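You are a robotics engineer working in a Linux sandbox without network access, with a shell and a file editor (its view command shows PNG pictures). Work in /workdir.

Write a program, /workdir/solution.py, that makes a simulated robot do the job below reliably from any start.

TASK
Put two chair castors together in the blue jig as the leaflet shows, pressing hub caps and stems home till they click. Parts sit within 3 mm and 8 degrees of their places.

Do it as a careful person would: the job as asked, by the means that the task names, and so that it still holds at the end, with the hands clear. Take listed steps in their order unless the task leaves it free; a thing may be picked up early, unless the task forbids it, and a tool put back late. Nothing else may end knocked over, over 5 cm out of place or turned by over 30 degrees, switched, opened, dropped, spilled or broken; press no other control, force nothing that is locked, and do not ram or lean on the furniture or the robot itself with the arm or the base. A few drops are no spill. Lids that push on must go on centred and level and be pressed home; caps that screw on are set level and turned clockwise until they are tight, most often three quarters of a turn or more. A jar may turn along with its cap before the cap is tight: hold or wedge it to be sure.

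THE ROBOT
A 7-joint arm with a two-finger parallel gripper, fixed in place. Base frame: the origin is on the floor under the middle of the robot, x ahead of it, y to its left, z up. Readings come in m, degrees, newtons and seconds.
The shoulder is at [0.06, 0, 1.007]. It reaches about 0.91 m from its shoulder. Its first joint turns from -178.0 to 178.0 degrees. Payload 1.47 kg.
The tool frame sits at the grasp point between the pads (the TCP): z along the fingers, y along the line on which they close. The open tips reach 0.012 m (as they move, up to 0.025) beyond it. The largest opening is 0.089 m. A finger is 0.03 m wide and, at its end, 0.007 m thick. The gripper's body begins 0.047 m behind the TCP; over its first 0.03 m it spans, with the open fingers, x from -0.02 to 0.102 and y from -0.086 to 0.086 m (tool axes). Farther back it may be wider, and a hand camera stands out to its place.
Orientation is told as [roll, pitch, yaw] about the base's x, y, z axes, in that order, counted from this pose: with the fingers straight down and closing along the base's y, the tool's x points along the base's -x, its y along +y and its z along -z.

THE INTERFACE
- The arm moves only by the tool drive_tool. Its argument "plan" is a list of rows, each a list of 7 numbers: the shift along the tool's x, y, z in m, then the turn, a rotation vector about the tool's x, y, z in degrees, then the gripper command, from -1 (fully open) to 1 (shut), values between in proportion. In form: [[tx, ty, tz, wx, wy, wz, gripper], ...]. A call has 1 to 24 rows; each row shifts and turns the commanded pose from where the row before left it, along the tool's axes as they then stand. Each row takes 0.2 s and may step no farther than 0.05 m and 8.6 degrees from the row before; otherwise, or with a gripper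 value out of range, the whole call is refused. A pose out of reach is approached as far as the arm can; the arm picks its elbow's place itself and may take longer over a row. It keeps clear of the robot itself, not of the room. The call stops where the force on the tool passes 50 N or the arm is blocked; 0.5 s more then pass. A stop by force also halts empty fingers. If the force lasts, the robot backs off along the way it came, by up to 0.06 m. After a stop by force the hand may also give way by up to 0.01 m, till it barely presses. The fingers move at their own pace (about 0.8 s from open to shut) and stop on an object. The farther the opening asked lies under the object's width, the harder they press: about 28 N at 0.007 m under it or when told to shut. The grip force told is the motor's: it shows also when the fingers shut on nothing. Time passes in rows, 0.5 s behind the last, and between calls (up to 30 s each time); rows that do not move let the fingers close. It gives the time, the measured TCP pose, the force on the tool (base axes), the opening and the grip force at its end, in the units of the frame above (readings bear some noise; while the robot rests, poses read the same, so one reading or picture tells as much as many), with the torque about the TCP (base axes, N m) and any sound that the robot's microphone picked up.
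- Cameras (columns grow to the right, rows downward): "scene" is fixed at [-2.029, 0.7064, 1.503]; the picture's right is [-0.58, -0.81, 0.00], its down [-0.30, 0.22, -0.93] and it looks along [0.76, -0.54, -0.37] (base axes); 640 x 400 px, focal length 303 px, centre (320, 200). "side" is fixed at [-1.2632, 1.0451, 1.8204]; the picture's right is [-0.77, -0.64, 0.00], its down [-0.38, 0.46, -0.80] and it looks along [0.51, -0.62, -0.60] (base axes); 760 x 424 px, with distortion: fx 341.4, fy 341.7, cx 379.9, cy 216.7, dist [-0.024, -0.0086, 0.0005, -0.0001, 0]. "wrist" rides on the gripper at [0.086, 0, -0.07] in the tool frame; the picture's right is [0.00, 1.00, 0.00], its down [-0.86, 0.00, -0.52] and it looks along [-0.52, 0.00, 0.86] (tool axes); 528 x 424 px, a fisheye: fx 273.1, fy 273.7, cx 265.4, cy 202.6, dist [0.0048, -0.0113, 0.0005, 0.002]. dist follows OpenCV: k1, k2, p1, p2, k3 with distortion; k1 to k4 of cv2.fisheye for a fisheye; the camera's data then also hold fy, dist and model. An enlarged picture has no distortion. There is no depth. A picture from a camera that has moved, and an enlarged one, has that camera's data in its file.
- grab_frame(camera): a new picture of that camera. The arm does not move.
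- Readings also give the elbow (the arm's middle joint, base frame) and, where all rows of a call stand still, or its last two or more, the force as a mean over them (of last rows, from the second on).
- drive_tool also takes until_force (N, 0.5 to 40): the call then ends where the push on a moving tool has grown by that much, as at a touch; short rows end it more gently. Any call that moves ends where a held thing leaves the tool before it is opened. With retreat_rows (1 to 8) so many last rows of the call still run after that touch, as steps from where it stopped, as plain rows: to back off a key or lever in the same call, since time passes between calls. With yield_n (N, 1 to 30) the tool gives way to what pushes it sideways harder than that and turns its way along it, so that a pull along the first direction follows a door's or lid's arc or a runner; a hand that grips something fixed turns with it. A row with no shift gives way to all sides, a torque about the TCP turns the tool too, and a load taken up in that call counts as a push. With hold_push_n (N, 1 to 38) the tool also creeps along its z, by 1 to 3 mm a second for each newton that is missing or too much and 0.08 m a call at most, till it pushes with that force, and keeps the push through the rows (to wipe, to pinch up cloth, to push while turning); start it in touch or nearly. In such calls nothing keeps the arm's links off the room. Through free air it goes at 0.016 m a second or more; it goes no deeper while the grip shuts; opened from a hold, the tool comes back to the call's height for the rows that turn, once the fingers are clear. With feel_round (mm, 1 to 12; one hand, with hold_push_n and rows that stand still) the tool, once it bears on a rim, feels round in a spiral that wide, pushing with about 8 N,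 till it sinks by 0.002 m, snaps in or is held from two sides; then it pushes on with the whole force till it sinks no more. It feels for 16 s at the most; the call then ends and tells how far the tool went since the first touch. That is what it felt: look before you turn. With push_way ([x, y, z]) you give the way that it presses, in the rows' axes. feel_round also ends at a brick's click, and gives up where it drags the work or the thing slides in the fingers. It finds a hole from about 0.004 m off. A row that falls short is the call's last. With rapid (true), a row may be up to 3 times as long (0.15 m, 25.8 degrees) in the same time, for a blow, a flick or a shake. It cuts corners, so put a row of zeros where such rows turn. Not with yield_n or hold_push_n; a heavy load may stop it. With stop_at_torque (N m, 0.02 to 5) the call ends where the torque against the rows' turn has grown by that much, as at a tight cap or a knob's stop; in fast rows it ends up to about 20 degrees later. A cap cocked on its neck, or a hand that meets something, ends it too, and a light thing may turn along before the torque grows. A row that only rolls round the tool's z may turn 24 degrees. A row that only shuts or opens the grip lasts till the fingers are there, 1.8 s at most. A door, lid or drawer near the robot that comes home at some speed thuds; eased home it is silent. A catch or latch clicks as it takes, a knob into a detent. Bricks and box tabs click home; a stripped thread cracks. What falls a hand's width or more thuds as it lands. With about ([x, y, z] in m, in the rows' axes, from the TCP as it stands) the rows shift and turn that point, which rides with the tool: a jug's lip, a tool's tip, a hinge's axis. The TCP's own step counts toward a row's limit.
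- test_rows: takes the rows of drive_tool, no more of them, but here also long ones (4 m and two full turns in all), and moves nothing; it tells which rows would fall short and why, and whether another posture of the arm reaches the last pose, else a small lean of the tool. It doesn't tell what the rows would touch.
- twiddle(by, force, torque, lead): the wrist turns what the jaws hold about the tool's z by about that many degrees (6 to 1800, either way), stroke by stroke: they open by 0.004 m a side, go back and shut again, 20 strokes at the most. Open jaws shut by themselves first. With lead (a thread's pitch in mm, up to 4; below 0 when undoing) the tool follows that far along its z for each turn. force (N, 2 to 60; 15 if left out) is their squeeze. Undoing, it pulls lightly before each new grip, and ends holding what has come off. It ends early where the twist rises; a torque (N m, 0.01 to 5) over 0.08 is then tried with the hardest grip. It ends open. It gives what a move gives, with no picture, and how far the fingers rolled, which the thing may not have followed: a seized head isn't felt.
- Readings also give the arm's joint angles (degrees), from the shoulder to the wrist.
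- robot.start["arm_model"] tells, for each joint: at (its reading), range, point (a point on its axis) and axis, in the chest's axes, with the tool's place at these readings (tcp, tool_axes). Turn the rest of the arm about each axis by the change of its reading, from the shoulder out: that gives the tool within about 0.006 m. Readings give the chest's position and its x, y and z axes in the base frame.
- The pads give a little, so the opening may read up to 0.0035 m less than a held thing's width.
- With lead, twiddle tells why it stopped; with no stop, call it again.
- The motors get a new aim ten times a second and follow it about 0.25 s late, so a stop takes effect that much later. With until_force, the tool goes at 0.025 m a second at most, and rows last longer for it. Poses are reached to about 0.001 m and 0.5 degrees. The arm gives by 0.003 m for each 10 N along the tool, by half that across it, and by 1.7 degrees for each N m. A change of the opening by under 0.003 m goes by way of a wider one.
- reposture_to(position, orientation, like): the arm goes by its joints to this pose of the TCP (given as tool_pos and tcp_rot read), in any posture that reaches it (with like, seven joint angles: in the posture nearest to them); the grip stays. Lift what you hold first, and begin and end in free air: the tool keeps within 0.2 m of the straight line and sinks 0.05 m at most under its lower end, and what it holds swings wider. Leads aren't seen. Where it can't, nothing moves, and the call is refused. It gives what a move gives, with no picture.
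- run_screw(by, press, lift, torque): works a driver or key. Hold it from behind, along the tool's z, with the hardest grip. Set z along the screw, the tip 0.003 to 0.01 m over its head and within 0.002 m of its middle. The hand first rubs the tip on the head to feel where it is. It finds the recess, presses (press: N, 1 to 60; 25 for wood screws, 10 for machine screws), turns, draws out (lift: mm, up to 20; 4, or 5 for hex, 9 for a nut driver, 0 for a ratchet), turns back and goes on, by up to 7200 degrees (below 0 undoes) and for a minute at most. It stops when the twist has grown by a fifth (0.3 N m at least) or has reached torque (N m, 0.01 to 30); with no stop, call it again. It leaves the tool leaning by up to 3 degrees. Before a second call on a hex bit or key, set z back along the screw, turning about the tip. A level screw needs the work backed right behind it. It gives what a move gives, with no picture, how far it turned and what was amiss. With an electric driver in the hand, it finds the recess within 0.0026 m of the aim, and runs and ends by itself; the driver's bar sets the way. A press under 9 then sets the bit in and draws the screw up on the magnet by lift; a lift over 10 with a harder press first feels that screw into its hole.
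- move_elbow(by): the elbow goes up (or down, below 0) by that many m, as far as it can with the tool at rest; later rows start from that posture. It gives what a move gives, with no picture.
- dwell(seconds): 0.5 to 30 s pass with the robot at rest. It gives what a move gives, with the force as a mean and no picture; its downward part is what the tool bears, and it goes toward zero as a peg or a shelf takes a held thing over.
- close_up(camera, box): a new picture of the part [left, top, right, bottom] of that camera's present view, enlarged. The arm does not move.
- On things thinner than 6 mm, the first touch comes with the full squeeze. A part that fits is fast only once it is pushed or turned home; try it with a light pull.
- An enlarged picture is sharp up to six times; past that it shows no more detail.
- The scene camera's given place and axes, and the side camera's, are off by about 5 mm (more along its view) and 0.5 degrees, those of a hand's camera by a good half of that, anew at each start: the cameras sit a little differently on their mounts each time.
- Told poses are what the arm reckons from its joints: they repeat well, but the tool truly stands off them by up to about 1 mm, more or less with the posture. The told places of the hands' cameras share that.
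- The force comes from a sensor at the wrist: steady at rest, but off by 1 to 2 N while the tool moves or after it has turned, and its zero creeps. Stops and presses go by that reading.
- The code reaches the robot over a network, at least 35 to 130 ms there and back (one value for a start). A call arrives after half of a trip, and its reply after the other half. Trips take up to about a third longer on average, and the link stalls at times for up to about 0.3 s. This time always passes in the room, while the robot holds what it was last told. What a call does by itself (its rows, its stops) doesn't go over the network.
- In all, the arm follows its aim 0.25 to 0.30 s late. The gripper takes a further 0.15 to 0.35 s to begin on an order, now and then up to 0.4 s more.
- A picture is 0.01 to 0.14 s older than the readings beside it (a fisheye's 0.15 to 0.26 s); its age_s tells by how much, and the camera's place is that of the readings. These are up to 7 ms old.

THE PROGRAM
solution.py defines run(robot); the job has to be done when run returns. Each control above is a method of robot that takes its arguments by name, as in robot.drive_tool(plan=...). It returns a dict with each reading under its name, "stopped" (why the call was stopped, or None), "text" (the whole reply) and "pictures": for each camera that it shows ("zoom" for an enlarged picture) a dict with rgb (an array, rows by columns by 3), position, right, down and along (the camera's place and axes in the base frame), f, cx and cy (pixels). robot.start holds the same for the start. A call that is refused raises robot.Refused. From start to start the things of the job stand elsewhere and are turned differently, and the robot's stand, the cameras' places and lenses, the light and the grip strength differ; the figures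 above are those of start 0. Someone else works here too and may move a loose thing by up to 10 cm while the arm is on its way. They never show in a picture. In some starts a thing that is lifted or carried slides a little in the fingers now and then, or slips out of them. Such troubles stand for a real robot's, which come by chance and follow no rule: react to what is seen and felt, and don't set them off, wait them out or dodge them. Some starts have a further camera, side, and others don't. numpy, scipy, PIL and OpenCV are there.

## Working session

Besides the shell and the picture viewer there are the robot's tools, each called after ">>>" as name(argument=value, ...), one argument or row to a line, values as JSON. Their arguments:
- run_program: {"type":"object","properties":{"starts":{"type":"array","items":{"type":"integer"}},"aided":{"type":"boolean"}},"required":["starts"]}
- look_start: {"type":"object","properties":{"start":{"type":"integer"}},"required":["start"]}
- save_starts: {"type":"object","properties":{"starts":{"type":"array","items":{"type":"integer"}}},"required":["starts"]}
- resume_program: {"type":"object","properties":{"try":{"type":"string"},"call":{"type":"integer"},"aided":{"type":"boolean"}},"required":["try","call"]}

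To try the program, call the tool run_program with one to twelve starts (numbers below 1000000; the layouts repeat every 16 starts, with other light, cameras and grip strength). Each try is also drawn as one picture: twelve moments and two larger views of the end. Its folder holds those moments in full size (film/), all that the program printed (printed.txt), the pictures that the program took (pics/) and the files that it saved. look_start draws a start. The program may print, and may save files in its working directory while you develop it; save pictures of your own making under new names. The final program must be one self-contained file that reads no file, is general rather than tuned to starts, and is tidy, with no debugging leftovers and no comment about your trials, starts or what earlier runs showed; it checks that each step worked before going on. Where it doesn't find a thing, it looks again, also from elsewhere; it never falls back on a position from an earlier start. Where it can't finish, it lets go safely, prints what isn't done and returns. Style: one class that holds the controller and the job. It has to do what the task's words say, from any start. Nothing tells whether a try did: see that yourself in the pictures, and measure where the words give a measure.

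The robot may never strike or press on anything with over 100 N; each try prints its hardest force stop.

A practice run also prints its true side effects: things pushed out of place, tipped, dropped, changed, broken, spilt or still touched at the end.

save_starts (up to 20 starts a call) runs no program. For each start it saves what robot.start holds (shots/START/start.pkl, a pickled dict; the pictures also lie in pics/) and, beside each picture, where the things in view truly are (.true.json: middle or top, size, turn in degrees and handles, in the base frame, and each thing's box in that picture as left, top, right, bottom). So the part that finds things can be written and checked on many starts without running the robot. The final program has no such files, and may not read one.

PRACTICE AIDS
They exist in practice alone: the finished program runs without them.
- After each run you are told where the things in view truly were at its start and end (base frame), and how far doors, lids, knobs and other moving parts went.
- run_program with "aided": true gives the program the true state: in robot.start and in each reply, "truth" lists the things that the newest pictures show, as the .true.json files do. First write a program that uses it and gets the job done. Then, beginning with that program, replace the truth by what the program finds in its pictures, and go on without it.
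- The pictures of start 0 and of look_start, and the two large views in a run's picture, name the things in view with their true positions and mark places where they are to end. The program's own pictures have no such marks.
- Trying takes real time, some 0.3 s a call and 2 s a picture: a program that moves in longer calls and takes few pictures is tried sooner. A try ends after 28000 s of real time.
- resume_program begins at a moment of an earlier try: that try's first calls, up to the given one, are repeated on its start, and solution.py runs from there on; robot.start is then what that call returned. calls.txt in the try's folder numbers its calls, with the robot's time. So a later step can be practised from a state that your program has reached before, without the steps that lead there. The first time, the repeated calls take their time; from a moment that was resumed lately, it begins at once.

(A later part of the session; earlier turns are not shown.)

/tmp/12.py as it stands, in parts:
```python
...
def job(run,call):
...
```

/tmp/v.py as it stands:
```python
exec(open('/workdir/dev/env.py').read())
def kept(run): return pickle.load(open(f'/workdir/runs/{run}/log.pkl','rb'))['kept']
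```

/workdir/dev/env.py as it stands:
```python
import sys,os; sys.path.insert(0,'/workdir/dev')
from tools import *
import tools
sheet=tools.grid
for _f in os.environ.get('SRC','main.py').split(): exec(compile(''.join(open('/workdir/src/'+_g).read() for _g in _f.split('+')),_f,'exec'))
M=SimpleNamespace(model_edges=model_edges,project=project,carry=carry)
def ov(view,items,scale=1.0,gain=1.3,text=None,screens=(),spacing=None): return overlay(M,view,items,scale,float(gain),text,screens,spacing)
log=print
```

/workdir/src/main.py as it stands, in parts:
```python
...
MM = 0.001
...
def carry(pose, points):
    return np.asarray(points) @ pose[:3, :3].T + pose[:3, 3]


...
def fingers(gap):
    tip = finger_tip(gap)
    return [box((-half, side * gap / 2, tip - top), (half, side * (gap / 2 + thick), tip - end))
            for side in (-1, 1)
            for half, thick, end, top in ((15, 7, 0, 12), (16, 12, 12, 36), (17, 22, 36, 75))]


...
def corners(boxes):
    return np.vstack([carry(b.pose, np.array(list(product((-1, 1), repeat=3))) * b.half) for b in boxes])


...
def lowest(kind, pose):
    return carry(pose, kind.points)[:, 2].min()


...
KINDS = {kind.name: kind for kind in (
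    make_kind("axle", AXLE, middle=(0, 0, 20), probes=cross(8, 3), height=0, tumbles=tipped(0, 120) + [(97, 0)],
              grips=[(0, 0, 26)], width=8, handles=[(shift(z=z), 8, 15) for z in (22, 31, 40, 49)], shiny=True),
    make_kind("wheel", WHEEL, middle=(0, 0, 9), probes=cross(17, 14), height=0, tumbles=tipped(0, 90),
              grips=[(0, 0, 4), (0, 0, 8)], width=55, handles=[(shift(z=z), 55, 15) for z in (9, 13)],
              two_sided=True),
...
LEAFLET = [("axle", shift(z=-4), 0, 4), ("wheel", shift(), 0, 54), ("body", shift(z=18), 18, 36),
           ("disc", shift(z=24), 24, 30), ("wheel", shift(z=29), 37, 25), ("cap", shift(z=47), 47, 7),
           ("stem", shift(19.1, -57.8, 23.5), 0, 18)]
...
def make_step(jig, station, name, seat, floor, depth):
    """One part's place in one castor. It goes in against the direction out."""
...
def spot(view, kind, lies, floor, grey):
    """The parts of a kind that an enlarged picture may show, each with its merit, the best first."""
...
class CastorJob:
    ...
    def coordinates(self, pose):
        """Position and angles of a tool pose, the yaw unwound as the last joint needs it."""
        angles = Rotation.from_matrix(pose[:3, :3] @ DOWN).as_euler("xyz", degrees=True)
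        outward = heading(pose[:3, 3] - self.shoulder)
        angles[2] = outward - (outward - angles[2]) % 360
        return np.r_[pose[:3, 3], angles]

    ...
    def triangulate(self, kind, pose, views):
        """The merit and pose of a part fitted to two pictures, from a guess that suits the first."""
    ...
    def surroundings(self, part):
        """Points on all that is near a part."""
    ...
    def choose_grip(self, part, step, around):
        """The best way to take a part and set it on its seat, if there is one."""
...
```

```bash
cd /workdir && cat /tmp/L.sh; for r in 028_start226 028_start231 028_start234; do echo == $r; awk '/^body/{p=1} /^(disc|wheel|cap|stem|axle)/{p=0} p' runs/$r/log.txt | cut -c1-150 | grep -v confirm; done
```

```text
# brief log: only steps with trouble
for r in "$@"; do echo == $r; python3 - $r <<'P'
import sys,re
L=open(f'/workdir/runs/{sys.argv[1]}/log.txt').read().split('\n')
blocks=[];cur=None
for l in L:
    if re.match(r'^(axle|wheel|body|disc|cap|stem) 1 ',l): cur=[l]; blocks.append(cur)
    elif cur is not None: cur.append(l)
    elif '!' in l or l.startswith('survey') and len(l.split('[')[0].split())!=15: print(l)
for b in blocks:
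    t='\n'.join(b)
    if re.search(r'^\w+ 2 t|DROPPED|test drop|Traceback|  !|seek',t,re.M) or t.count('hold')>2 or 'proud None' in t:
        out=[]
        for l in b:
            if re.match(r'  File|    [a-z~ ]|   (confirm|press|at |take True|real)',l) and '!' not in l or not l: continue
            if l.startswith('   hold') and float(l.split('q ')[1].split()[0])>0.55 and max(abs(float(x)) for x in re.findall(r'-?\d+\.\d*',l.split(' q')[0]))<2: continue
            l=re.sub(r'\s+',' ',l); l=re.sub(r'(\d)\.\d?(?=[ \]])',r'\1',l); l=re.sub(r'(left \S+ of \S+) \[.*?\]',r'\1',l); l=re.sub(r'(proud \S+) \[.*?\]',r'\1',l); l=re.sub(r' open 12| merit| call \d+','',l)
            out.append(('\n' if l[0]!=' ' else ';')+l[:110])
        print(''.join(out)[:3800],end='')
print()
P
done
== 028_start226
body 1 t=257 call 171
   grip 7.2 tilt 0 open 12
   take True gap 53.2
   test drop 1.03 [28, 28, 52, 52, 68, 68, 63]
   at [-64.7  10.   84.7] gap 58.8
      ! 194 stopped in row 8: the held thing left the tool; the commanded pose is   
   laid down [ 180.  -140.    -2.2]
body 2 t=302 call 199
   examine body [-35.4 -29.9  36. ] merit 0.49>0.77 tilt 131 low 12.0
   seek body found 82s
   grip None
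   turn -25.0 tilt 27
   take True gap 40.3
   laid down [ 180.  -140.     6.6]
body 3 t=420 call 234
   examine body [ 144.8 -135.7  -11.1] merit 0.59>0.56 tilt 13 low 0.0
   examine body [ 174.5 -115.6   26.3] merit 0.49>0.23 tilt 90 low 21.3
   examine body [ 144.9 -135.4  -11.6] merit 0.23>0.82 tilt 12 low 0.0
   seek body found 148s
   grip None
   turn -5.6 tilt 3
   take True gap 21.7
   laid down [ 180.  -140.    -3.5]
body 4 t=599 call 283
   examine body [ 166.8 -122.2  -11.6] merit 0.83>0.80 tilt 12 low 0.0
   seek body found 61s
   grip -1.6 tilt 12 open 12
   take True gap 53.2
   hold [-0.3 -0.1  0. ] [ 0.4 -0.  -0.2] q 0.79 gap 53.2
   left 0.3 of 36 [0.2, 0.3, 0.5]
   proud 0.8 [-0.1  0.   0.8] m 0.77
body 1 t=706 call 319
   grip 7.0 tilt 0 open 12
   take True gap 53.2
   test drop 0.92 [81, 81, 62]
   at [ 55.6  10.1 103.1] gap 59.2
   proud None [-0.1 -0.3 -2. ] m 0.20
body 2 t=747 call 344
   examine body [-14.7   4.7  17.7] merit 0.63>0.75 tilt 137 low 14.5
   seek body found 68s
   grip None
   turn -48.8 tilt 41
   take True gap 20.3
   laid down [ 220.  -140.    24.9]
body 3 t=860 call 371
   examine body [ 199.9 -181.6   -3.8] merit 0.81>0.84 tilt 162 low 0.0
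   seek body found 61s
   grip None
   turn -52.6 tilt 26
   take True gap 42.0
   laid down [ 220. -100.   22.]
body 4 t=962 call 399
   examine body [ 209.9 -108.8   -1.9] merit 0.66>0.79 tilt 162 low 0.0
   seek body found 64s
   grip None
   turn -53.3 tilt 26
   take True gap 41.3
   laid down [ 220.  -140.    21.2]
body 5 t=1070 call 429
   examine body [ 214.5 -150.7   -3.8] merit 0.67>0.85 tilt 162 low 0.0
   seek body found 64s
   grip None
   turn -52.6 tilt 26
   take True gap 42.0
   laid down [ 220.  -100.    21.4]
body 6 t=1176 call 459
   examine body [ 216.5 -107.8   -3.9] merit 0.68>0.83 tilt 162 low 0.0
   seek body found 66s
   grip None
   turn -52.6 tilt 26
   take True gap 42.0
   laid down [ 220.  -100.    22.7]
body 7 t=1285 call 490
   examine body [ 209.6 -107.1   -3.8] merit 0.74>0.84 tilt 162 low 0.0
   seek body found 69s
   grip None
   turn -52.6 tilt 26
   take True gap 42.0
   laid down [ 220.  -140.    22.3]
body 8 t=1399 call 524
   examine body [ 215.8 -147.9   -3.6] merit 0.87>0.88 tilt 162 low 0.0
   seek body found 64s
   grip None
   turn -52.7 tilt 26
   take True gap 42.0
   laid down [ 220.  -140.    21.3]
body 9 t=1506 call 554
   examine body [ 218.1 -151.9   -4.1] merit 0.75>0.88 tilt 162 low 0.0
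   seek body found 63s
   grip None
   turn -52.5 tilt 26
   take True gap 42.0
   laid down [ 220.  -140.    22.1]
body 10 t=1612 call 583
   examine body [ 213.3 -150.2   -3.8] merit 0.72>0.89 tilt 162 low 0.0
   seek body found 63s
   grip None
   turn -52.6 tilt 26
   take True gap 42.0
   laid down [ 220.  -140.    22.2]
body 11 t=1719 call 614
   examine body [ 224.2 -164.2   -3.9] merit 0.77>0.89 tilt 162 low 0.0
   seek body found 68s
   grip None
   turn -52.6 tilt 26
   take True gap 42.0
   laid down [ 220.  -100.    22.1]
body 12 t=1830 call 646
   examine body [ 211.2 -109.3   -3.8] merit 0.74>0.86 tilt 162 low 0.0
   seek body found 68s
   grip None
   turn -52.6 tilt 27
   take True gap 42.0
   laid down [ 220.  -140.    22.3]
body 13 t=1940 call 676
== 028_start231
body 1 t=254 call 165
   grip 5.1 tilt 6 open 12
   take True gap 53.3
   test drop 0.72 [27, 27, 66, 66, 61]
   at [-16.9  18.   91.7] gap 59.2
   proud None [ 0.8  1.2 -1.1] m 0.24
   proud None [-1.   0.3 -1.5] m 0.20
body 2 t=305 call 200
   examine body [-224.4  -25.5    6.5] merit 0.44>0.82 tilt 0 low 14.5
   examine body [167.9  66.8  -3.8] merit 0.57>0.68 tilt 162 low 0.0
   seek body found 132s
   grip None
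   turn -60.4 tilt 40
      ! 223   SHORT
      ! 224   SHORT
      ! 225   SHORT
      ! 226   SHORT
      ! 229   SHORT
      ! 230   SHORT
      ! 231   SHORT
      ! 232   SHORT
   take False gap 32.4
body 3 t=457 call 233
      ! 234   SHORT
   examine body [168.   67.   -3.7] merit 0.68>0.68 tilt 162 low 0.0
   grip None
   turn -64.2 tilt 32
      ! 242   SHORT
      ! 243   SHORT
      ! 244   SHORT
      ! 245   SHORT
      ! 248   SHORT
      ! 249   SHORT
      ! 250   SHORT
      ! 251   SHORT
   take False gap 33.1
body 4 t=510 call 252
      ! 253   SHORT
   examine body [168.   67.   -3.8] merit 0.68>0.69 tilt 162 low 0.0
   grip None
   turn -60.5 tilt 40
      ! 261   SHORT
      ! 262   SHORT
      ! 263   SHORT
      ! 264   SHORT
      ! 267   SHORT
      ! 268   SHORT
      ! 269   SHORT
      ! 270   SHORT
   take False gap 32.4
body 5 t=565 call 271
      ! 272   SHORT
   examine body [168.   67.   -3.8] merit 0.69>0.69 tilt 162 low 0.0
   grip None
   turn -74.6 tilt 48
   take True gap 20.3
   laid down [ 220.  -120.    24.1]
body 6 t=642 call 297
   examine body [242.4 -85.7  -3.8] merit 0.66>0.76 tilt 162 low 0.0
   seek body found 61s
   grip None
   turn -52.6 tilt 27
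   take True gap 41.9
   laid down [ 240.  -160.    22.8]
body 7 t=746 call 325
   examine body [ 222.6 -170.1   -3.8] merit 0.66>0.80 tilt 162 low 0.0
   seek body found 63s
   grip None
   turn -52.6 tilt 26
   take True gap 41.9
   laid down [ 240.  -160.    22.5]
body 8 t=852 call 357
   examine body [ 237.  -174.6   -3.6] merit 0.63>0.79 tilt 162 low 0.0
   seek body found 65s
   grip None
   turn -52.7 tilt 26
   take True gap 41.9
   laid down [ 240. -160.   22.]
body 9 t=961 call 390
   examine body [ 220.2 -176.6   -3.7] merit 0.68>0.79 tilt 162 low 0.0
   seek body found 64s
   grip None
   turn -52.7 tilt 26
   take True gap 41.9
   laid down [ 240.  -160.    21.7]
body 10 t=1068 call 423
   examine body [ 241.1 -176.5   -3.9] merit 0.66>0.54 tilt 162 low 0.0
   examine body [ 241.2 -176.6   -3.9] merit 0.46>0.75 tilt 162 low 0.0
   seek body found 126s
   grip None
   turn -52.6 tilt 26
   take True gap 41.9
   laid down [ 240.  -160.    21.8]
body 11 t=1240 call 465
   examine body [ 233.7 -168.6   -3.6] merit 0.73>0.79 tilt 162 low 0.0
   seek body found 64s
   grip None
   turn -52.7 tilt 26
   take True gap 41.9
   laid down [ 240.  -160.    22.9]
body 12 t=1349 call 496
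   examine body [ 227.4 -163.7   -3.7] merit 0.64>0.80 tilt 162 low 0.0
   seek body found 64s
   grip None
   turn -52.6 tilt 26
   take True gap 41.9
   laid down [ 240.  -160.    21.8]
body 13 t=1455 call 526
body 1 t=1459 call 528
   grip 8.6 tilt 3 open 12
   take True gap 53.3
   hold [-0.8 -0.1  0.6] [0.2 0.2 0.2] q 0.78 gap 53.3
   left 6.5 of 36 [0.0, -0.2, -0.1]
   proud 0.3 [-0.6  0.7  0.3] m 0.78
== 028_start234
body 1 t=275 call 174
   grip 4.8 tilt 9 open 12
   take True gap 53.1
   test drop 0.88 [31, 31, 47, 47, 67, 67, 61]
   at [-64.6  11.   92.5] gap 59.1
   proud None [-0.5 -0.5 -0.5] m 0.20
body 2 t=316 call 203
   examine body [-157.     9.6   -3.3] merit 0.65>0.70 tilt 9 low 0.0
   seek body found 69s
   grip None
   turn -9.2 tilt 9
   take True gap 7.6
   laid down [ 180. -180.   -3.]
body 3 t=434 call 233
   examine body [ 170.6 -161.5  -11.6] merit 0.63>0.75 tilt 12 low 0.0
   seek body found 54s
   grip -3.4 tilt 12 open 12
   take False gap 64.7
body 4 t=512 call 253
body 5 t=517 call 257
   examine body [ 146.1 -156.1   -5.7] merit 0.63>0.38 tilt 29 low 0.0
   examine body [ 158.1 -151.8   41.5] merit 0.45>0.28 tilt 129 low 20.8
   examine body [202.4  29.2  11.3] merit 0.46>0.41 tilt 179 low 8.6
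   examine body [ 128.1 -113.    37.4] merit 0.45>0.21 tilt 82 low 7.6
   examine body [ 153.6 -158.4    7.7] merit 0.21>0.21 tilt 171 low 0.0
   examine body [  51.2 -111.3   30.5] merit 0.59>0.20 tilt 74 low 0.0
   examine body [ 321.9 -116.7   45. ] merit 0.69>0.35 tilt 60 low 7.4
   examine body [ 325.7 -345.4   49.7] merit 0.58>0.05 tilt 40 low 29.3
   examine body [132.9  59.5  36.3] merit 0.56>0.28 tilt 59 low 0.0
   examine body [ 345.2 -134.2    1.5] merit 0.52>-0.80 tilt 120 low -21.3
   examine body [-290.9 -135.2   30.9] merit 0.65>0.16 tilt 60 low 16.0
   examine body [-483.4  -10.8   39.6] merit 0.53>0.22 tilt 72 low 12.0
   seek body NONE 735s
   grip 6.4 tilt 3 open 12
   take True gap 53.1
   hold [-0.9 -0.   1.3] [0.2 0.8 0.4] q 0.77 gap 53.1
   left 5.1 of 36 [0.0, -0.1, -0.4]
   proud -0.3 [-0.   0.6 -0.3] m 0.79
body 1 t=1303 call 431
   examine body [ 122.5 -113.1   41.3] merit 0.48>0.19 tilt 81 low 12.0
   examine body [ 146.5 -156.2  -11.5] merit 0.49>0.77 tilt 12 low 0.0
   seek body found 146s
   grip None
   turn -5.5 tilt 3
   take True gap 21.5
   laid down [ 200.  -180.    -3.5]
body 2 t=1485 call 471
   examine body [ 179.8 -188.8  -11.5] merit 0.57>0.58 tilt 12 low 0.0
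   examine body [ 177.4 -177.5   24.5] merit 0.45>0.27 tilt 26 low 16.0
   examine body [ 179.6 -188.7  -11.7] merit 0.51>0.54 tilt 11 low 0.0
   examine body [ 183.2 -183.8    3.7] merit 0.48>0.38 tilt 14 low 14.5
   examine body [-70.6  12.4  23.5] merit 0.46>-0.14 tilt 159 low 3.4
   examine body [-70.8  11.4  22.4] merit 0.46>0.11 tilt 170 low 23.3
   examine body [  44.4 -109.4   46.1] merit 0.54>0.27 tilt 76 low 16.0
   examine body [ 323.9 -117.4   41.8] merit 0.70>0.35 tilt 59 low 4.2
   examine body [ 318.4 -346.8   31.1] merit 0.54>0.05 tilt 36 low 12.0
   examine body [ 357.2 -132.5    8.8] merit 0.52>0.00 tilt 78 low -6.1
   examine body [ 350.2 -122.8   28.5] merit 0.00>0.25 tilt 91 low 12.0
   examine body [-294.1 -131.5   29.2] merit 0.68>0.09 tilt 59 low 14.5
   seek body NONE 754s
```

```bash
cd /workdir && sed -n 1137,1190p src/main.py; cat /tmp/12.py; cat /tmp/10.py; cat /tmp/24.py; cat /tmp/sub.py
```

```text
    def choose_turn(self, part, around):
        """The best way to take a part that cannot be fitted as it lies, so as to lay it down better, if any."""
        kind, options = part.kind, []
        leans = np.array([turn(Y * y) @ turn(X * x) @ DOWN for x in range(-24, 25, 6) for y in range(-27, 52, 3)
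                          if np.hypot(x / 24, y / (27 if y < 0 else 51)) < 1.02])
        handles = [(handle, width, yaw) for handle, width, pace in kind.handles for yaw in range(0, 360, pace)]
        for (handle, width, yaw), tilt in product(handles, range(0, 360, 8)):
            pose = part.pose @ handle @ spin(Z, yaw) @ spin(Y, tilt) @ frame(axes=DOWN)
            if pose[2, 2] > -0.55 or abs(pose[2, 1]) > 0.7:
                continue
            hand, ups = corners(PALM + fingers(width)), UPS.query(leans[:, 2] @ pose[:3, :3].T @ part.pose[:3, :3])[1]
            for across, depth in product((-11, -7, -3, 0, 3, 7, 11), (8, 5, 3, 1.5)):
                tool = pose @ shift(across, 0, depth - finger_tip(width))
                held = inv(tool) @ part.pose
                if carry(tool, hand)[:, 2].min() < self.table:
                    continue
                falls = ((carry(held, kind.middle) - hand) @ leans[:, 2].T).max(0) - kind.heights[ups]
                costs = 0.4 * kind.unrest[ups] + np.maximum(falls / MM - 2, 0)
                merit = -costs.min() - 20 * abs(pose[2, 1]) - 14 / depth - 0.1 * abs(across)
                options += [SimpleNamespace(merit=merit - 0.6 * (12 - margin), kind=kind, held=held, width=width,
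                                            opening=width + margin, lean=leans[costs.argmin()]) for margin in (12, 6)]
        best, best_merit = None, -np.inf
        for grip in sorted(options, key=lambda grip: -grip.merit):
            if grip.merit + 5 < best_merit:
                break
            if distance(fingers(grip.width + 1), carry(grip.held, kind.points[::3])).min() < 0:
                continue
            rating = self.rate_hand(part.pose @ inv(grip.held), [grip.width, grip.opening], around)
            if rating > -60 and grip.merit + rating > best_merit:
                best, best_merit = grip, grip.merit + rating
        return best

    # ------------------------------------------------------------ handling

    def set_gap(self, gap):
        self.command = grip_command(gap)
        self.note(self.robot.drive_tool(plan=[[0.0] * 6 + [self.command]]))

    def underside(self, tool):
        """The height of the lowest point of the hand and of what it holds."""
        hand = carry(tool, corners(PALM + fingers(18) + fingers(self.gap)))[:, 2].min()
        return min(hand, lowest(self.grip.kind, tool @ self.grip.held)) if self.grip else hand

    def relief(self):
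        """A map of how high things stand round the jig, in its frame and widened by a margin.
        Beyond the area where the parts were laid out, anything may be tall."""
        x, y = np.meshgrid(*[np.arange(-150, 151) * CELL] * 2)
        beside = (x < self.area[0, 0] - 0.06) | (x > self.area[1, 0] + 0.06)
        beyond = np.maximum(0.16 * beside, np.clip(2 * (y - self.area[1, 1] - 0.055), 0, 0.27))
        points, heights = carry(inv(self.jig), np.vstack([self.obstacles(), self.clutter])), np.full(x.shape, -1.0)
        cells = np.clip(np.round(points[:, :2] / CELL).astype(int) + 150, 0, 300)
        np.maximum.at(heights, (cells[:, 1], cells[:, 0]), points[:, 2])
        heights = cv2.dilate(heights, cv2.getStructuringElement(cv2.MORPH_ELLIPSE, (7, 7)))
        return np.float32(np.maximum(heights, beyond - JIG_HEIGHT * MM))
exec(open('/tmp/v.py').read())
import glob
def job(run,call):
    d=pickle.load(open(f'/workdir/runs/{run}/log.pkl','rb')); st=[s for s in d['states'] if s[0]<=call][-1]
    j=CastorJob(SimpleNamespace(start=pickle.load(open('/workdir/shots/%d/start.pkl'%(int(run.split('start')[1])%16),'rb'))))
    n,j.jig,j.mount,j.grey,parts,fitted=st; j.table=j.jig[2,3]-0.016; j.yaw=heading(j.jig[:3,0])-90
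    P=lambda L:[SimpleNamespace(kind=KINDS[x[0]],pose=x[1],merit=1,done=True) for x in L]
    j.parts=P(parts); j.steps=P(fitted); j.stands=P(d['states'][0][4])
    looks=[k[1] for k in d['kept'] if k[0]=='look'][:8]
    j.clutter=np.vstack([np.empty((0,3))]+[off_colour(v,j.table,j.grey) for v in looks])
    sp=carry(inv(j.jig),[*carry(j.jig,corners(JIG[:1])),*map(middle_of,j.stands)]); j.area=np.array([sp.min(0)[:2],sp.max(0)[:2]])
    return j,d
if __name__=='__main__':
  k=KINDS['body']
  near=UPS.query(UPS.data,25)[1]; h=-((k.points-k.middle)@UPS.data.T).min(0); rest=near[np.arange(UPS.n),h[near].argmin(1)]
  for _ in range(6): rest=rest[rest]
  for r in np.unique(rest): print('rest',UPS.data[r]*10,'tilt %.0f h %.1f share %.2f'%(angle_between(UPS.data[r],Z),h[r]/MM,np.mean(rest==r)))
  for run,calls in (('021_start2',[291]),('021_start11',[273,303]),('021_start7',[565]),('021_start9',[120,150])):
    for call in calls:
        j,d=job(run,call); E=[x for x in d['kept'] if x[0]=='examine']; e=min(E[::2],key=lambda x:abs(x[6]-call)); k=KINDS[e[2]]
        part=SimpleNamespace(kind=k,pose=e[3]); j.parts=[p for p in j.parts if apart(p,part)>0.01]; j.overview=e[1]; t=time.time()
        g=j.choose_turn(part,j.surroundings(part))
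        if g is None: print(run,k.name,'None'); continue
        up=g.lean[2]@g.held[:3,:3]
        print(run,k.name,'tilt %.0f'%angle_between(e[3][:3,2],Z),'merit %.1f'%g.merit,'w',g.width,g.opening,'hand %.0f bend %.0f'%(angle_between(g.tool[:3,2],-Z),j.wrist_bend(g.tool)),'up',up*10,'raw %.0f unrest %.0f'%(angle_between(up,Z),k.unrest[UPS.query(up)[1]]),'lean %.0f'%angle_between(g.lean[:,2],-Z),'%.1fs'%(time.time()-t))
exec(open('/tmp/v.py').read())
ims=[]
def crop(v,k,pose,r=0.06,text='',size=320,draw=True):
    p=project(v,carry(pose,k.middle)); h=int(r/pixel_size(v,pose[:3,3]))
    im=ov(v,[(k.solids,pose)] if draw else [],1.0,1.4,spacing=2.5*MM)
    H,W=im.shape[:2]; x,y=int(W-p[0]),int(H-p[1]); im=cv2.copyMakeBorder(im,500,500,500,500,0)[y+500-h:y+500+h,x+500-h:x+500+h]
    im=cv2.resize(im,(size,size),interpolation=cv2.INTER_CUBIC); cv2.putText(im,text,(5,18),0,0.6,(255,0,0),2); return im
if __name__=='__main__':
    for run,kind,sel in eval(sys.argv[1]):
        K=[k for k in kept(run) if k[0]=='examine' and k[2]==kind]; print(len(K)//2,[k[6] for k in K[::2]])
        for i in sel:
            for k in K[2*i:2*i+2]: ims.append(crop(k[1],KINDS[kind],k[3],text='%s %d'%(run[4:],k[6])))
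    sheet(ims,4)
exec(open('/tmp/12.py').read().split("if __name__")[0])
import copy
kinds=sys.argv[1].split(','); res=[]
for f in sorted(glob.glob('runs/02[1-9]_start*/log.pkl')+glob.glob('runs/03*_start*/log.pkl')):
    run=f[5:-8]; d=pickle.load(open(f,'rb')); K=d['kept']; L=open(f[:-3]+'txt').read()
    merits=[float(x) for x in __import__('re').findall(r'examine .*?>(\S+) tilt',L)]
    E=[i for i,q in enumerate(K) if q[0]=='examine'][::2]
    if len(E)!=len(merits): continue
    good=[(i,m) for i,m in zip(E,merits) if K[i][2] in kinds and m>0.68]
    for i in E:
        if K[i][2] not in kinds: continue
        nxt=[g for g,m in good if g>=i and K[g][2]==K[i][2] and K[g][6]-K[i][6]<45]
        if not nxt: continue
        k=KINDS[K[i][2]]; T=SimpleNamespace(kind=k,pose=K[nxt[0]][3]); v1,v2=K[i][1],K[i+1][1]
        if not in_picture(v1,project(v1,middle_of(T)),150): continue
        S=[q for q in K[:i] if q[0]=='seek']
        if not S or K[i][6]-S[-1][6]>16: continue
        j,_=job(run,K[i][6]); j.tool,j.gap=K[i][4],K[i][5]; t=time.process_time()
        sv=S[-1][1]; ss=[p for fl in (4,22,45) for p in spot(sv,k,k.tumbled,j.table+fl*MM,j.grey) if apart(p,T)<0.03]
        if not ss: print(run,K[i][6],k.name,'unseen'); continue
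        p=max(ss,key=lambda p:p.merit); m0=p.merit
        j.zoom=lambda *a: v1; j.look_down=lambda *a,**kw: v2
        ok=j.examine(p); e=norm(middle_of(p)-middle_of(T))/MM; a=turned(k,p.pose,T.pose)
        print(run,K[i][6],k.name,'seek %.2f exam %.2f err %.1f %.0f'%(m0,p.merit,e,a),'' if ok and e<2.5 and (a<6 or a>174 and k.two_sided) else 'BAD','%.0fs'%(time.process_time()-t),flush=True)
        for v in (sv,v1,v2): v.maps={}
def sub(path,old,new,count=1):
    s=open(path).read(); assert s.count(old)>=1,(path,old); open(path,'w').write(s.replace(old,new,count))
A='/workdir/src/a_lib.py'; B='/workdir/src/b_spot.py'; M='/workdir/src/b_models.py'; J='/workdir/src/d_job1.py'; C='/workdir/src/c_job0.py'; D='/workdir/src/x_dev.py'

def between(path,a,b,new):
    s=open(path).read(); i=s.index(a); j=s.index(b,i); open(path,'w').write(s[:i]+new+s[j:])
F='/workdir/src/main.py'
```

```bash
cd /workdir && cat /tmp/v.py; python /tmp/10.py "[('028_start234','body',[1,2,14,15]),('028_start226','body',[6]),('028_start231','body',[1])]"
```

```text
exec(open('/workdir/dev/env.py').read())
def kept(run): return pickle.load(open(f'/workdir/runs/{run}/log.pkl','rb'))['kept']
28 [214, 244, 268, 279, 290, 301, 309, 332, 343, 351, 362, 373, 394, 403, 442, 456, 482, 490, 501, 509, 529, 537, 556, 567, 575, 589, 596, 618]
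16 [218, 248, 260, 268, 294, 355, 382, 412, 442, 472, 505, 537, 566, 596, 629, 658]
13 [211, 222, 241, 260, 279, 308, 338, 371, 404, 435, 446, 477, 508]
```

View /tmp/a.png

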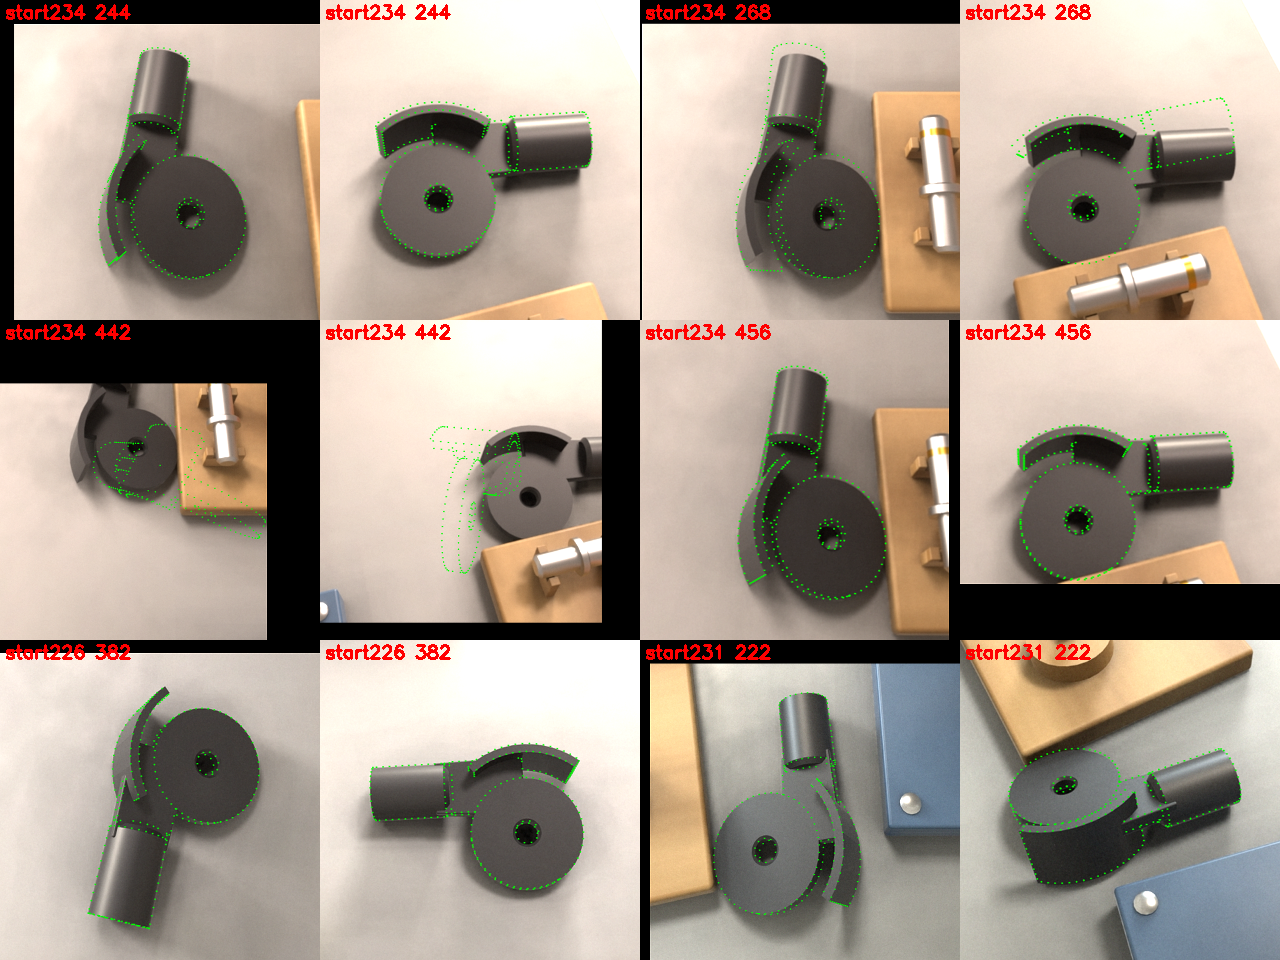

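```bash
cd /workdir && sed -n 242,256p runs/028_start234/spy.txt | cut -c1-210; cat dev/env.py; cat > /tmp/30.py <<'E'
exec(open('/tmp/12.py').read().split("if __name__")[0])
run='028_start234'
d=pickle.load(open(f'runs/{run}/log.pkl','rb')); K=d['kept']; k=KINDS['body']
E=[i for i,q in enumerate(K) if q[0]=='examine'][::2]
for call in (268,482,501):
    i=[i for i in E if K[i][6]==call][0]; v1,v2=K[i][1],K[i+1][1]
    j,_=job(run,call); j.tool,j.gap=K[i][4],K[i][5]
    print(call)
    for fl in (0,):
        ss=spot(v1,k,k.tumbled,j.table+fl*MM,j.grey)
        for p in ss[:8]:
            m,pose=j.triangulate(k,p.pose,[v1,v2])
            print(' spot %.2f'%p.merit,carry(inv(j.jig),p.pose[:3,3])/MM,'up',p.pose[2,:3]*10,'low %.1f'%((lowest(k,p.pose)-j.table)/MM),'-> %.2f'%m,carry(inv(j.jig),pose[:3,3])/MM,pose[2,:3]*10)
E
python /tmp/30.py
```

```text
326 drive_tool 8 {} t 888.9 [0.3555, 0.353, 0.9518] [-0.3, 0.3, -135.3] F [-0.2, -0.5, -0.2] gap 0.0888 J [49.6, -1.0, 0.4, 120.8, 0.3, 59.9, 5.2]   
327 drive_tool 4 {} t 890.3 [0.3559, 0.353, 0.9215] [0.1, -0.4, -135.3] F [0.1, -0.8, -0.4] gap 0.0888 J [49.4, 1.5, 0.7, 123.0, -0.1, 56.0, 5.4]   
330 drive_tool 12 {} t 897.9 [0.364, 0.4086, 0.921] [0.3, 0.1, -60.3] F [0.3, -1.0, -1.6] gap 0.0888 J [46.9, 9.9, 6.9, 112.8, -1.5, 57.1, -65.2]   
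331 drive_tool 4 {} t 899.4 [0.3637, 0.4082, 0.9045] [-0.2, 0.1, -60.5] F [0.3, -0.8, -1.0] gap 0.0888 J [51.6, 11.2, 1.8, 113.8, -0.2, 55.1, -66.1]   
333 drive_tool 4 {} t 905.6 [0.364, 0.4088, 0.9525] [-0.1, 0.2, -60.5] F [0.7, -0.8, -1.4] gap 0.0888 J [51.2, 8.3, 2.2, 109.3, -0.1, 62.4, -66.1]   
334 drive_tool 8 {} t 907.8 [0.511, 0.265, 0.9518] [-0.3, -0.1, -95.3] F [0.3, -0.5, -0.5] gap 0.0888 J [38.2, 11.2, -8.5, 105.7, 1.9, 63.5, -55.7]   
335 drive_tool 4 {} t 909.3 [0.511, 0.2656, 0.9524] [0.4, -0.3, -95.2] F [0.3, -0.6, -0.5] gap 0.0888 J [38.5, 10.9, -8.4, 106.2, 1.2, 62.9, -55.1]   
337 drive_tool 8 {} t 927.6 [0.5513, 0.1782, 0.9524] [-0.1, 0.2, -136.1] F [0.1, -0.5, -0.8] gap 0.0888 J [33.8, 11.0, -15.0, 106.3, 3.4, 63.0, -26.4]   
338 drive_tool 4 {} t 929.0 [0.5506, 0.1784, 0.9236] [-0.2, -0.2, -135.3] F [0.0, -0.9, -0.5] gap 0.0888 J [33.5, 12.8, -14.6, 108.8, 3.8, 59.1, -27.5]   
341 drive_tool 12 {} t 933.2 [0.5598, 0.2335, 0.9227] [0.0, -0.1, -60.3] F [0.3, -1.0, -1.2] gap 0.0888 J [30.7, 17.8, -6.3, 101.7, 2.1, 60.6, -96.1]   
342 drive_tool 4 {} t 934.7 [0.56, 0.2337, 0.9116] [0.1, -0.1, -60.4] F [0.4, -0.8, -1.2] gap 0.0888 J [30.6, 18.5, -6.2, 102.6, 2.2, 59.0, -96.0]   
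344 drive_tool 1 {} t 937.1 [0.5597, 0.2333, 0.9181] [0.0, -0.1, -60.4] F [0.4, -0.8, -1.4] gap 0.0888 J [30.5, 18.0, -6.1, 102.1, 2.1, 59.9, -96.0]   
345 drive_tool 12 {} t 940.2 [0.3742, -0.0143, 0.9185] [-0.3, 0.0, -135.4] F [0.1, -0.7, -0.8] gap 0.0888 J [14.5, -28.6, -16.5, 151.0, -9.0, 57.2, -39.6]   
346 drive_tool 4 {} t 941.6 [0.3741, -0.015, 0.9186] [0.2, -0.2, -135.4] F [0.0, -0.7, -0.6] gap 0.0888 J [14.3, -28.8, -16.2, 151.2, -9.5, 57.0, -39.3]   
349 drive_tool 12 {} t 950.0 [0.3817, 0.0413, 0.9186] [0.1, -0.3, -60.1] F [0.2, -1.2, -0.9] gap 0.0888 J [32.7, -28.0, -24.0, 149.6, -13.5, 56.8, -101.2]   
import sys,os; sys.path.insert(0,'/workdir/dev')
from tools import *
import tools
sheet=tools.grid
for _f in os.environ.get('SRC','main.py').split(): exec(compile(''.join(open('/workdir/src/'+_g).read() for _g in _f.split('+')),_f,'exec'))
M=SimpleNamespace(model_edges=model_edges,project=project,carry=carry)
def ov(view,items,scale=1.0,gain=1.3,text=None,screens=(),spacing=None): return overlay(M,view,items,scale,float(gain),text,screens,spacing)
log=print
268
 spot 0.49 [ 146.51 -155.21   -7.94] up [ 1.61 -3.13  9.36] low -1.6 -> 0.28 [ 146.91 -157.76  -14.13] [ 1.49 -1.54  9.77]
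 spot 0.46 [ 144.68 -150.52    0.25] up [-1.88  0.19  9.82] low 2.4 -> -0.09 [ 144.58 -155.99  -14.81] [-1.09  0.82  9.91]
 spot 0.41 [ 144.48 -150.4     8.53] up [-4.8  -3.32  8.12] low -0.7 -> -0.25 [ 144.05 -155.     -4.67] [-4.26 -2.92  8.56]
 spot 0.40 [ 145.67 -151.19   -4.61] up [ 5.06 -0.1   8.63] low 0.8 -> 0.38 [ 146.11 -156.08   -7.37] [ 4.87 -0.5   8.72]
 spot 0.40 [ 145.83 -150.69    2.68] up [1.58 3.21 9.34] low -1.5 -> 0.21 [ 146.45 -155.87  -12.72] [1.99 1.49 9.69]
 spot 0.34 [ 142.58 -149.25   13.78] up [-7.62 -0.03  6.47] low 0.1 -> -0.81 [ 141.27 -155.6    -8.97] [-7.41  0.12  6.71]
 spot 0.34 [ 166.84 -171.68   16.08] up [ 7.01  6.6  -2.69] low -1.9 -> 0.18 [ 165.92 -164.6    33.99] [ 7.02  6.59 -2.69]
 spot 0.34 [ 143.13 -155.62    5.03] up [-1.39 -6.37  7.58] low -1.2 -> -0.25 [ 143.8  -158.62   -7.32] [-0.74 -6.16  7.84]
482
 spot 0.60 [ 179.85 -188.74  -12.13] up [2.14 0.39 9.76] low -0.7 -> 0.58 [ 179.83 -188.82  -12.32] [2.12 0.39 9.77]
 spot 0.34 [ 182.01 -183.12    1.74] up [-1.65 -3.22  9.32] low -0.3 -> -0.17 [ 180.87 -188.3   -11.76] [-1.34 -2.33  9.63]
 spot 0.31 [ 180.56 -181.12   11.28] up [-1.62  3.53  9.22] low -0.8 -> -0.45 [ 180.02 -187.28   -6.72] [-1.46  3.11  9.39]
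 spot 0.31 [ 181.73 -182.84   23.81] up [-7.23  3.45  5.99] low -0.4 -> -0.73 [ 179.81 -188.46    1.77] [-7.16  3.15  6.23]
 spot 0.30 [ 178.72 -183.24    6.48] up [-4.99  0.11  8.66] low -0.5 -> -0.59 [ 179.26 -189.96  -11.41] [-5.6  -0.14  8.29]
 spot 0.29 [ 221.41 -161.55   13.98] up [-4.6  -8.7   1.76] low -0.5 -> -0.48 [ 222.99 -162.74   -0.63] [-4.77 -8.7   1.27]
 spot 0.29 [ 181.62 -155.38    4.23] up [ 9.99  0.39 -0.04] low -0.8 -> -0.58 [ 181.07 -157.9   -13.65] [ 9.97  0.71 -0.26]
 spot 0.27 [ 180.09 -170.57   41.95] up [-5.88  6.34 -5.02] low -0.7 -> -1.06 [ 177.96 -175.32   15.38] [-6.08  6.14 -5.03]
501
 spot 0.60 [ 179.9  -187.88  -11.88] up [2.17 0.37 9.75] low -0.5 -> 0.54 [ 179.57 -188.72  -12.33] [1.93 0.47 9.8 ]
 spot 0.42 [ 183.99 -182.75   23.59] up [-7.39  3.13  5.96] low 0.8 -> -0.65 [ 180.9  -187.8    -0.76] [-7.48  2.56  6.12]
 spot 0.40 [ 181.9  -179.95   10.49] up [-1.5   3.48  9.25] low -1.1 -> -0.41 [ 179.28 -188.13   -9.62] [-0.81  2.88  9.54]
 spot 0.39 [ 182.56 -186.29    6.54] up [-5.19 -0.14  8.55] low -0.9 -> -0.51 [ 179.16 -191.83   -9.76] [-5.85 -0.21  8.11]
 spot 0.36 [ 185.49 -152.47    4.99] up [10.    0.16 -0.18] low -0.1 -> -0.79 [ 184.34 -158.71  -18.26] [10.    0.1   0.02]
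 spot 0.35 [ 182.17 -182.11    1.33] up [-1.65 -3.17  9.34] low -0.6 -> -0.41 [ 180.61 -189.08  -16.81] [-1.56 -2.07  9.66]
 spot 0.34 [ 212.81 -155.09   46.17] up [-4.91  8.55  1.65] low -1.1 -> -0.87 [ 211.23 -162.1    23.09] [-4.71  8.7   1.47]
 spot 0.31 [ 184.35 -172.76   34.17] up [-1.42  6.53 -7.44] low -2.2 -> -1.00 [ 181.29 -181.95    8.29] [-1.97  5.99 -7.76]
```

```bash
cd /workdir && awk '$1>=244 && $1<=256' runs/028_start234/spy.txt | cut -c1-230; python /tmp/10.py "[('028_start234','body',[16,18])]"; python /tmp/12.py 2>&1 | head -12
```

```text
245 drive_tool 15 {} t 497.5 [0.403, 0.2862, 0.8755] [11.8, -2.8, -144.7] F [-0.4, -0.2, -0.2] gap 0.0799 J [57.5, 5.9, -13.1, 125.6, -12.2, 53.9, 16.4]   
246 drive_tool 3 {} t 498.8 [0.4041, 0.2855, 0.8481] [11.8, -2.9, -145.2] F [-0.1, -0.1, -0.2] gap 0.0799 J [63.5, 9.2, -19.6, 127.1, -10.7, 49.4, 16.1]   
248 drive_tool 1 {} t 500.5 [0.4041, 0.2855, 0.8482] [11.8, -2.8, -145.2] F [0.0, 0.3, -0.2] gap 0.0647 J [63.5, 9.2, -19.6, 127.1, -10.7, 49.4, 16.1]   
249 drive_tool 5 {} t 502.2 [0.4089, 0.2789, 0.8005] [11.8, -3.1, -144.7] F [-0.5, 0.0, 0.3] gap 0.0647 J [61.6, 15.1, -19.0, 129.0, -9.7, 41.7, 14.9]   
250 drive_tool 10 {'until_force': 5} t 504.8 [0.4138, 0.2723, 0.7628] [11.8, -3.0, -144.7] F [0.1, 0.1, -0.2] gap 0.0647 J [59.9, 20.3, -18.4, 129.8, -8.7, 35.6, 14.1]   
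251 drive_tool 1 {} t 507.6 [0.4172, 0.2748, 0.77] [11.7, -2.2, -144.9] F [1.8, -0.3, 13.3] gap 0.0076 J [60.0, 19.5, -18.5, 129.5, -8.9, 35.9, 14.3]   
252 drive_tool 1 {} t 510.3 [0.4173, 0.2745, 0.7701] [11.7, -2.1, -144.9] F [0.1, -0.1, -0.3] gap 0.0647 J [59.9, 19.4, -18.5, 129.7, -9.1, 35.7, 14.5]   
253 drive_tool 6 {} t 512.2 [0.4052, 0.2864, 0.8396] [11.5, -3.0, -144.9] F [-0.2, 0.1, -0.3] gap 0.0647 J [61.4, 10.4, -17.7, 127.1, -10.4, 48.3, 15.7]   
254 drive_tool 4 {} t 513.7 [0.4056, 0.2863, 0.8862] [11.5, -3.0, -144.9] F [0.2, -0.1, -0.4] gap 0.0888 J [61.3, 5.5, -17.3, 124.3, -11.2, 55.8, 15.4]   
255 drive_tool 5 {} t 515.4 [0.3844, 0.228, 0.8852] [0.0, 0.0, -135.5] F [0.2, -0.4, -0.1] gap 0.0888 J [56.7, -7.9, -21.4, 139.5, -3.8, 47.9, -6.4]   
256 drive_tool 4 {} t 516.8 [0.3857, 0.2275, 0.8853] [0.0, 0.0, -135.5] F [0.0, -0.2, -0.1] gap 0.0888 J [56.6, -7.7, -21.5, 139.3, -3.8, 48.0, -6.6]   
28 [214, 244, 268, 279, 290, 301, 309, 332, 343, 351, 362, 373, 394, 403, 442, 456, 482, 490, 501, 509, 529, 537, 556, 567, 575, 589, 596, 618]
rest [ 2.95 -0.09 -9.55] tilt 163 h 12.2 share 0.37
rest [ 8.66  4.97 -0.43] tilt 92 h 25.0 share 0.01
rest [-9.99  0.36 -0.04] tilt 90 h 17.6 share 0.17
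rest [  0.11 -10.     0.05] tilt 90 h 38.2 share 0.02
rest [0.31 9.99 0.14] tilt 89 h 40.9 share 0.01
rest [8.54 4.99 1.46] tilt 82 h 24.8 share 0.03
rest [1.71 0.25 9.85] tilt 10 h 10.3 share 0.39
Traceback (most recent call last):
  File "/tmp/12.py", line 25, in <module>
    print(run,k.name,'tilt %.0f'%angle_between(e[3][:3,2],Z),'merit %.1f'%g.merit,'w',g.width,g.opening,'hand %.0f bend %.0f'%(angle_between(g.tool[:3,2],-Z),j.wrist_bend(g.tool)),'up',up*10,'raw %.0f unrest %.0f'%(angle_between(up,Z),k.unrest[UPS.query(up)[1]]),'lean %.0f'%angle_between(g.lean[:,2],-Z),'%.1fs'%(time.time()-t))
                                                                                                                                             ^^^^^^
AttributeError: 'types.SimpleNamespace' object has no attribute 'tool'
```

View /tmp/a.png

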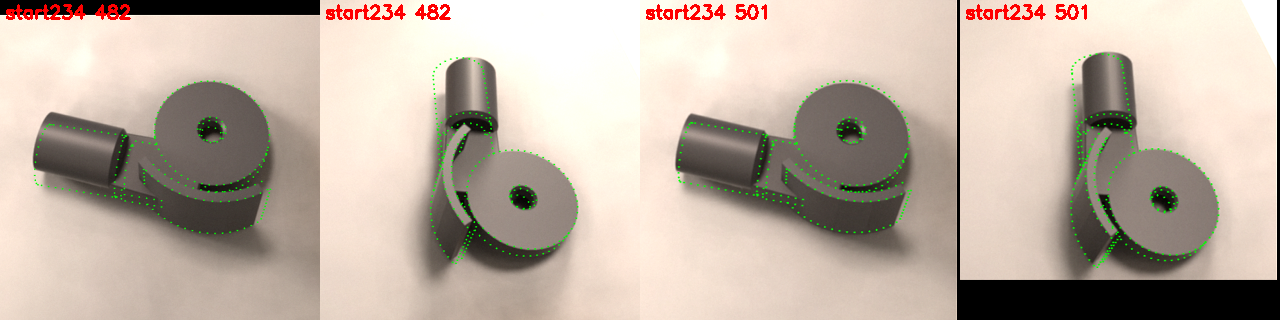

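```bash
cd /workdir && cat > /tmp/31.py <<'E'
exec(open('/tmp/12.py').read().split("if __name__")[0])
for f in sorted(glob.glob('runs/02[5-8]_start*/log.pkl')):
    d=pickle.load(open(f,'rb')); print(f[5:-8],'%.1f'%((d['states'][0][1][2,3]-0.746)/MM),end=' | ')
print()
run='028_start234'; j,d=job(run,244); K=d['kept']
e=[k for k in K if k[0]=='examine' and k[6]==244][0]; k=KINDS['body']
part=SimpleNamespace(kind=k,pose=e[3]); j.overview=e[1]; j.steps=[make_step(j.jig,s,*row) for row in LEAFLET for s in (0,1)]
for s in j.steps[:4]: s.done=True
g=j.choose_grip(part,j.steps[4],j.surroundings(part)); tool=part.pose@inv(g.held)
print(g.merit,tool[:3,3]/MM,j.coordinates(tool)[3:], (carry(tool,corners(fingers(53)))[:,2].min()-j.table)/MM, (carry(tool,corners(fingers(65)))[:,2].min()-j.table)/MM)
c=[k for k in K if k[0]=='confirm' and 244<k[6]<250][0]; print((c[3]@inv(g.held))[:3,3]/MM)
E
python /tmp/31.py; grep -n "^2[4-5][0-9]" runs/028_start234/calls.txt | sed -n 10,13p | cut -c1-600
```

```text
025_start201 0.2 | 025_start202 0.0 | 025_start204 0.4 | 025_start205 0.6 | 025_start206 -0.3 | 025_start208 0.1 | 025_start211 0.4 | 026_start1 0.4 | 026_start13 0.5 | 026_start200 -0.3 | 026_start6 1.3 | 027_start209 0.4 | 027_start212 0.4 | 027_start213 0.1 | 027_start214 0.4 | 027_start216 -0.6 | 027_start221 -0.5 | 028_start226 0.3 | 028_start227 0.7 | 028_start231 0.4 | 028_start234 1.4 | 028_start239 0.4 | 
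-3.3711876220686996 [413.84 271.53 762.1 ] [  11.8    -2.92 -145.  ] 1.4390886270447822 2.574304955630269
[413.96 272.3  762.1 ]
249:249 502.2 s drive_tool
250:250 504.8 s drive_tool
251:251 507.6 s drive_tool
252:252 510.3 s drive_tool
```

```bash
cd /workdir && cp src/main.py src_v3/main_028.py && python - <<'E'
import pickle
s=pickle.load(open('shots/0/start.pkl','rb')); print(s['arm_model']['range'],s['arm_model']['at'])
E
(time python /tmp/24.py body) > /tmp/body_before.txt 2>&1; cat /tmp/body_before.txt
```

```text
[[-175.0, 175.0], [-116.0, 118.0], [-175.0, 175.0], [-3.0, 181.0], [-175.0, 175.0], [-95.0, 178.0], [-175.0, 175.0]] [90.74, -10.43, 0.07, 111.96, 0.01, 78.48, -89.23]
Still running in the background as job /tmp/bash_jobs.1000/ab6960f1c923 (pid 31312).
```

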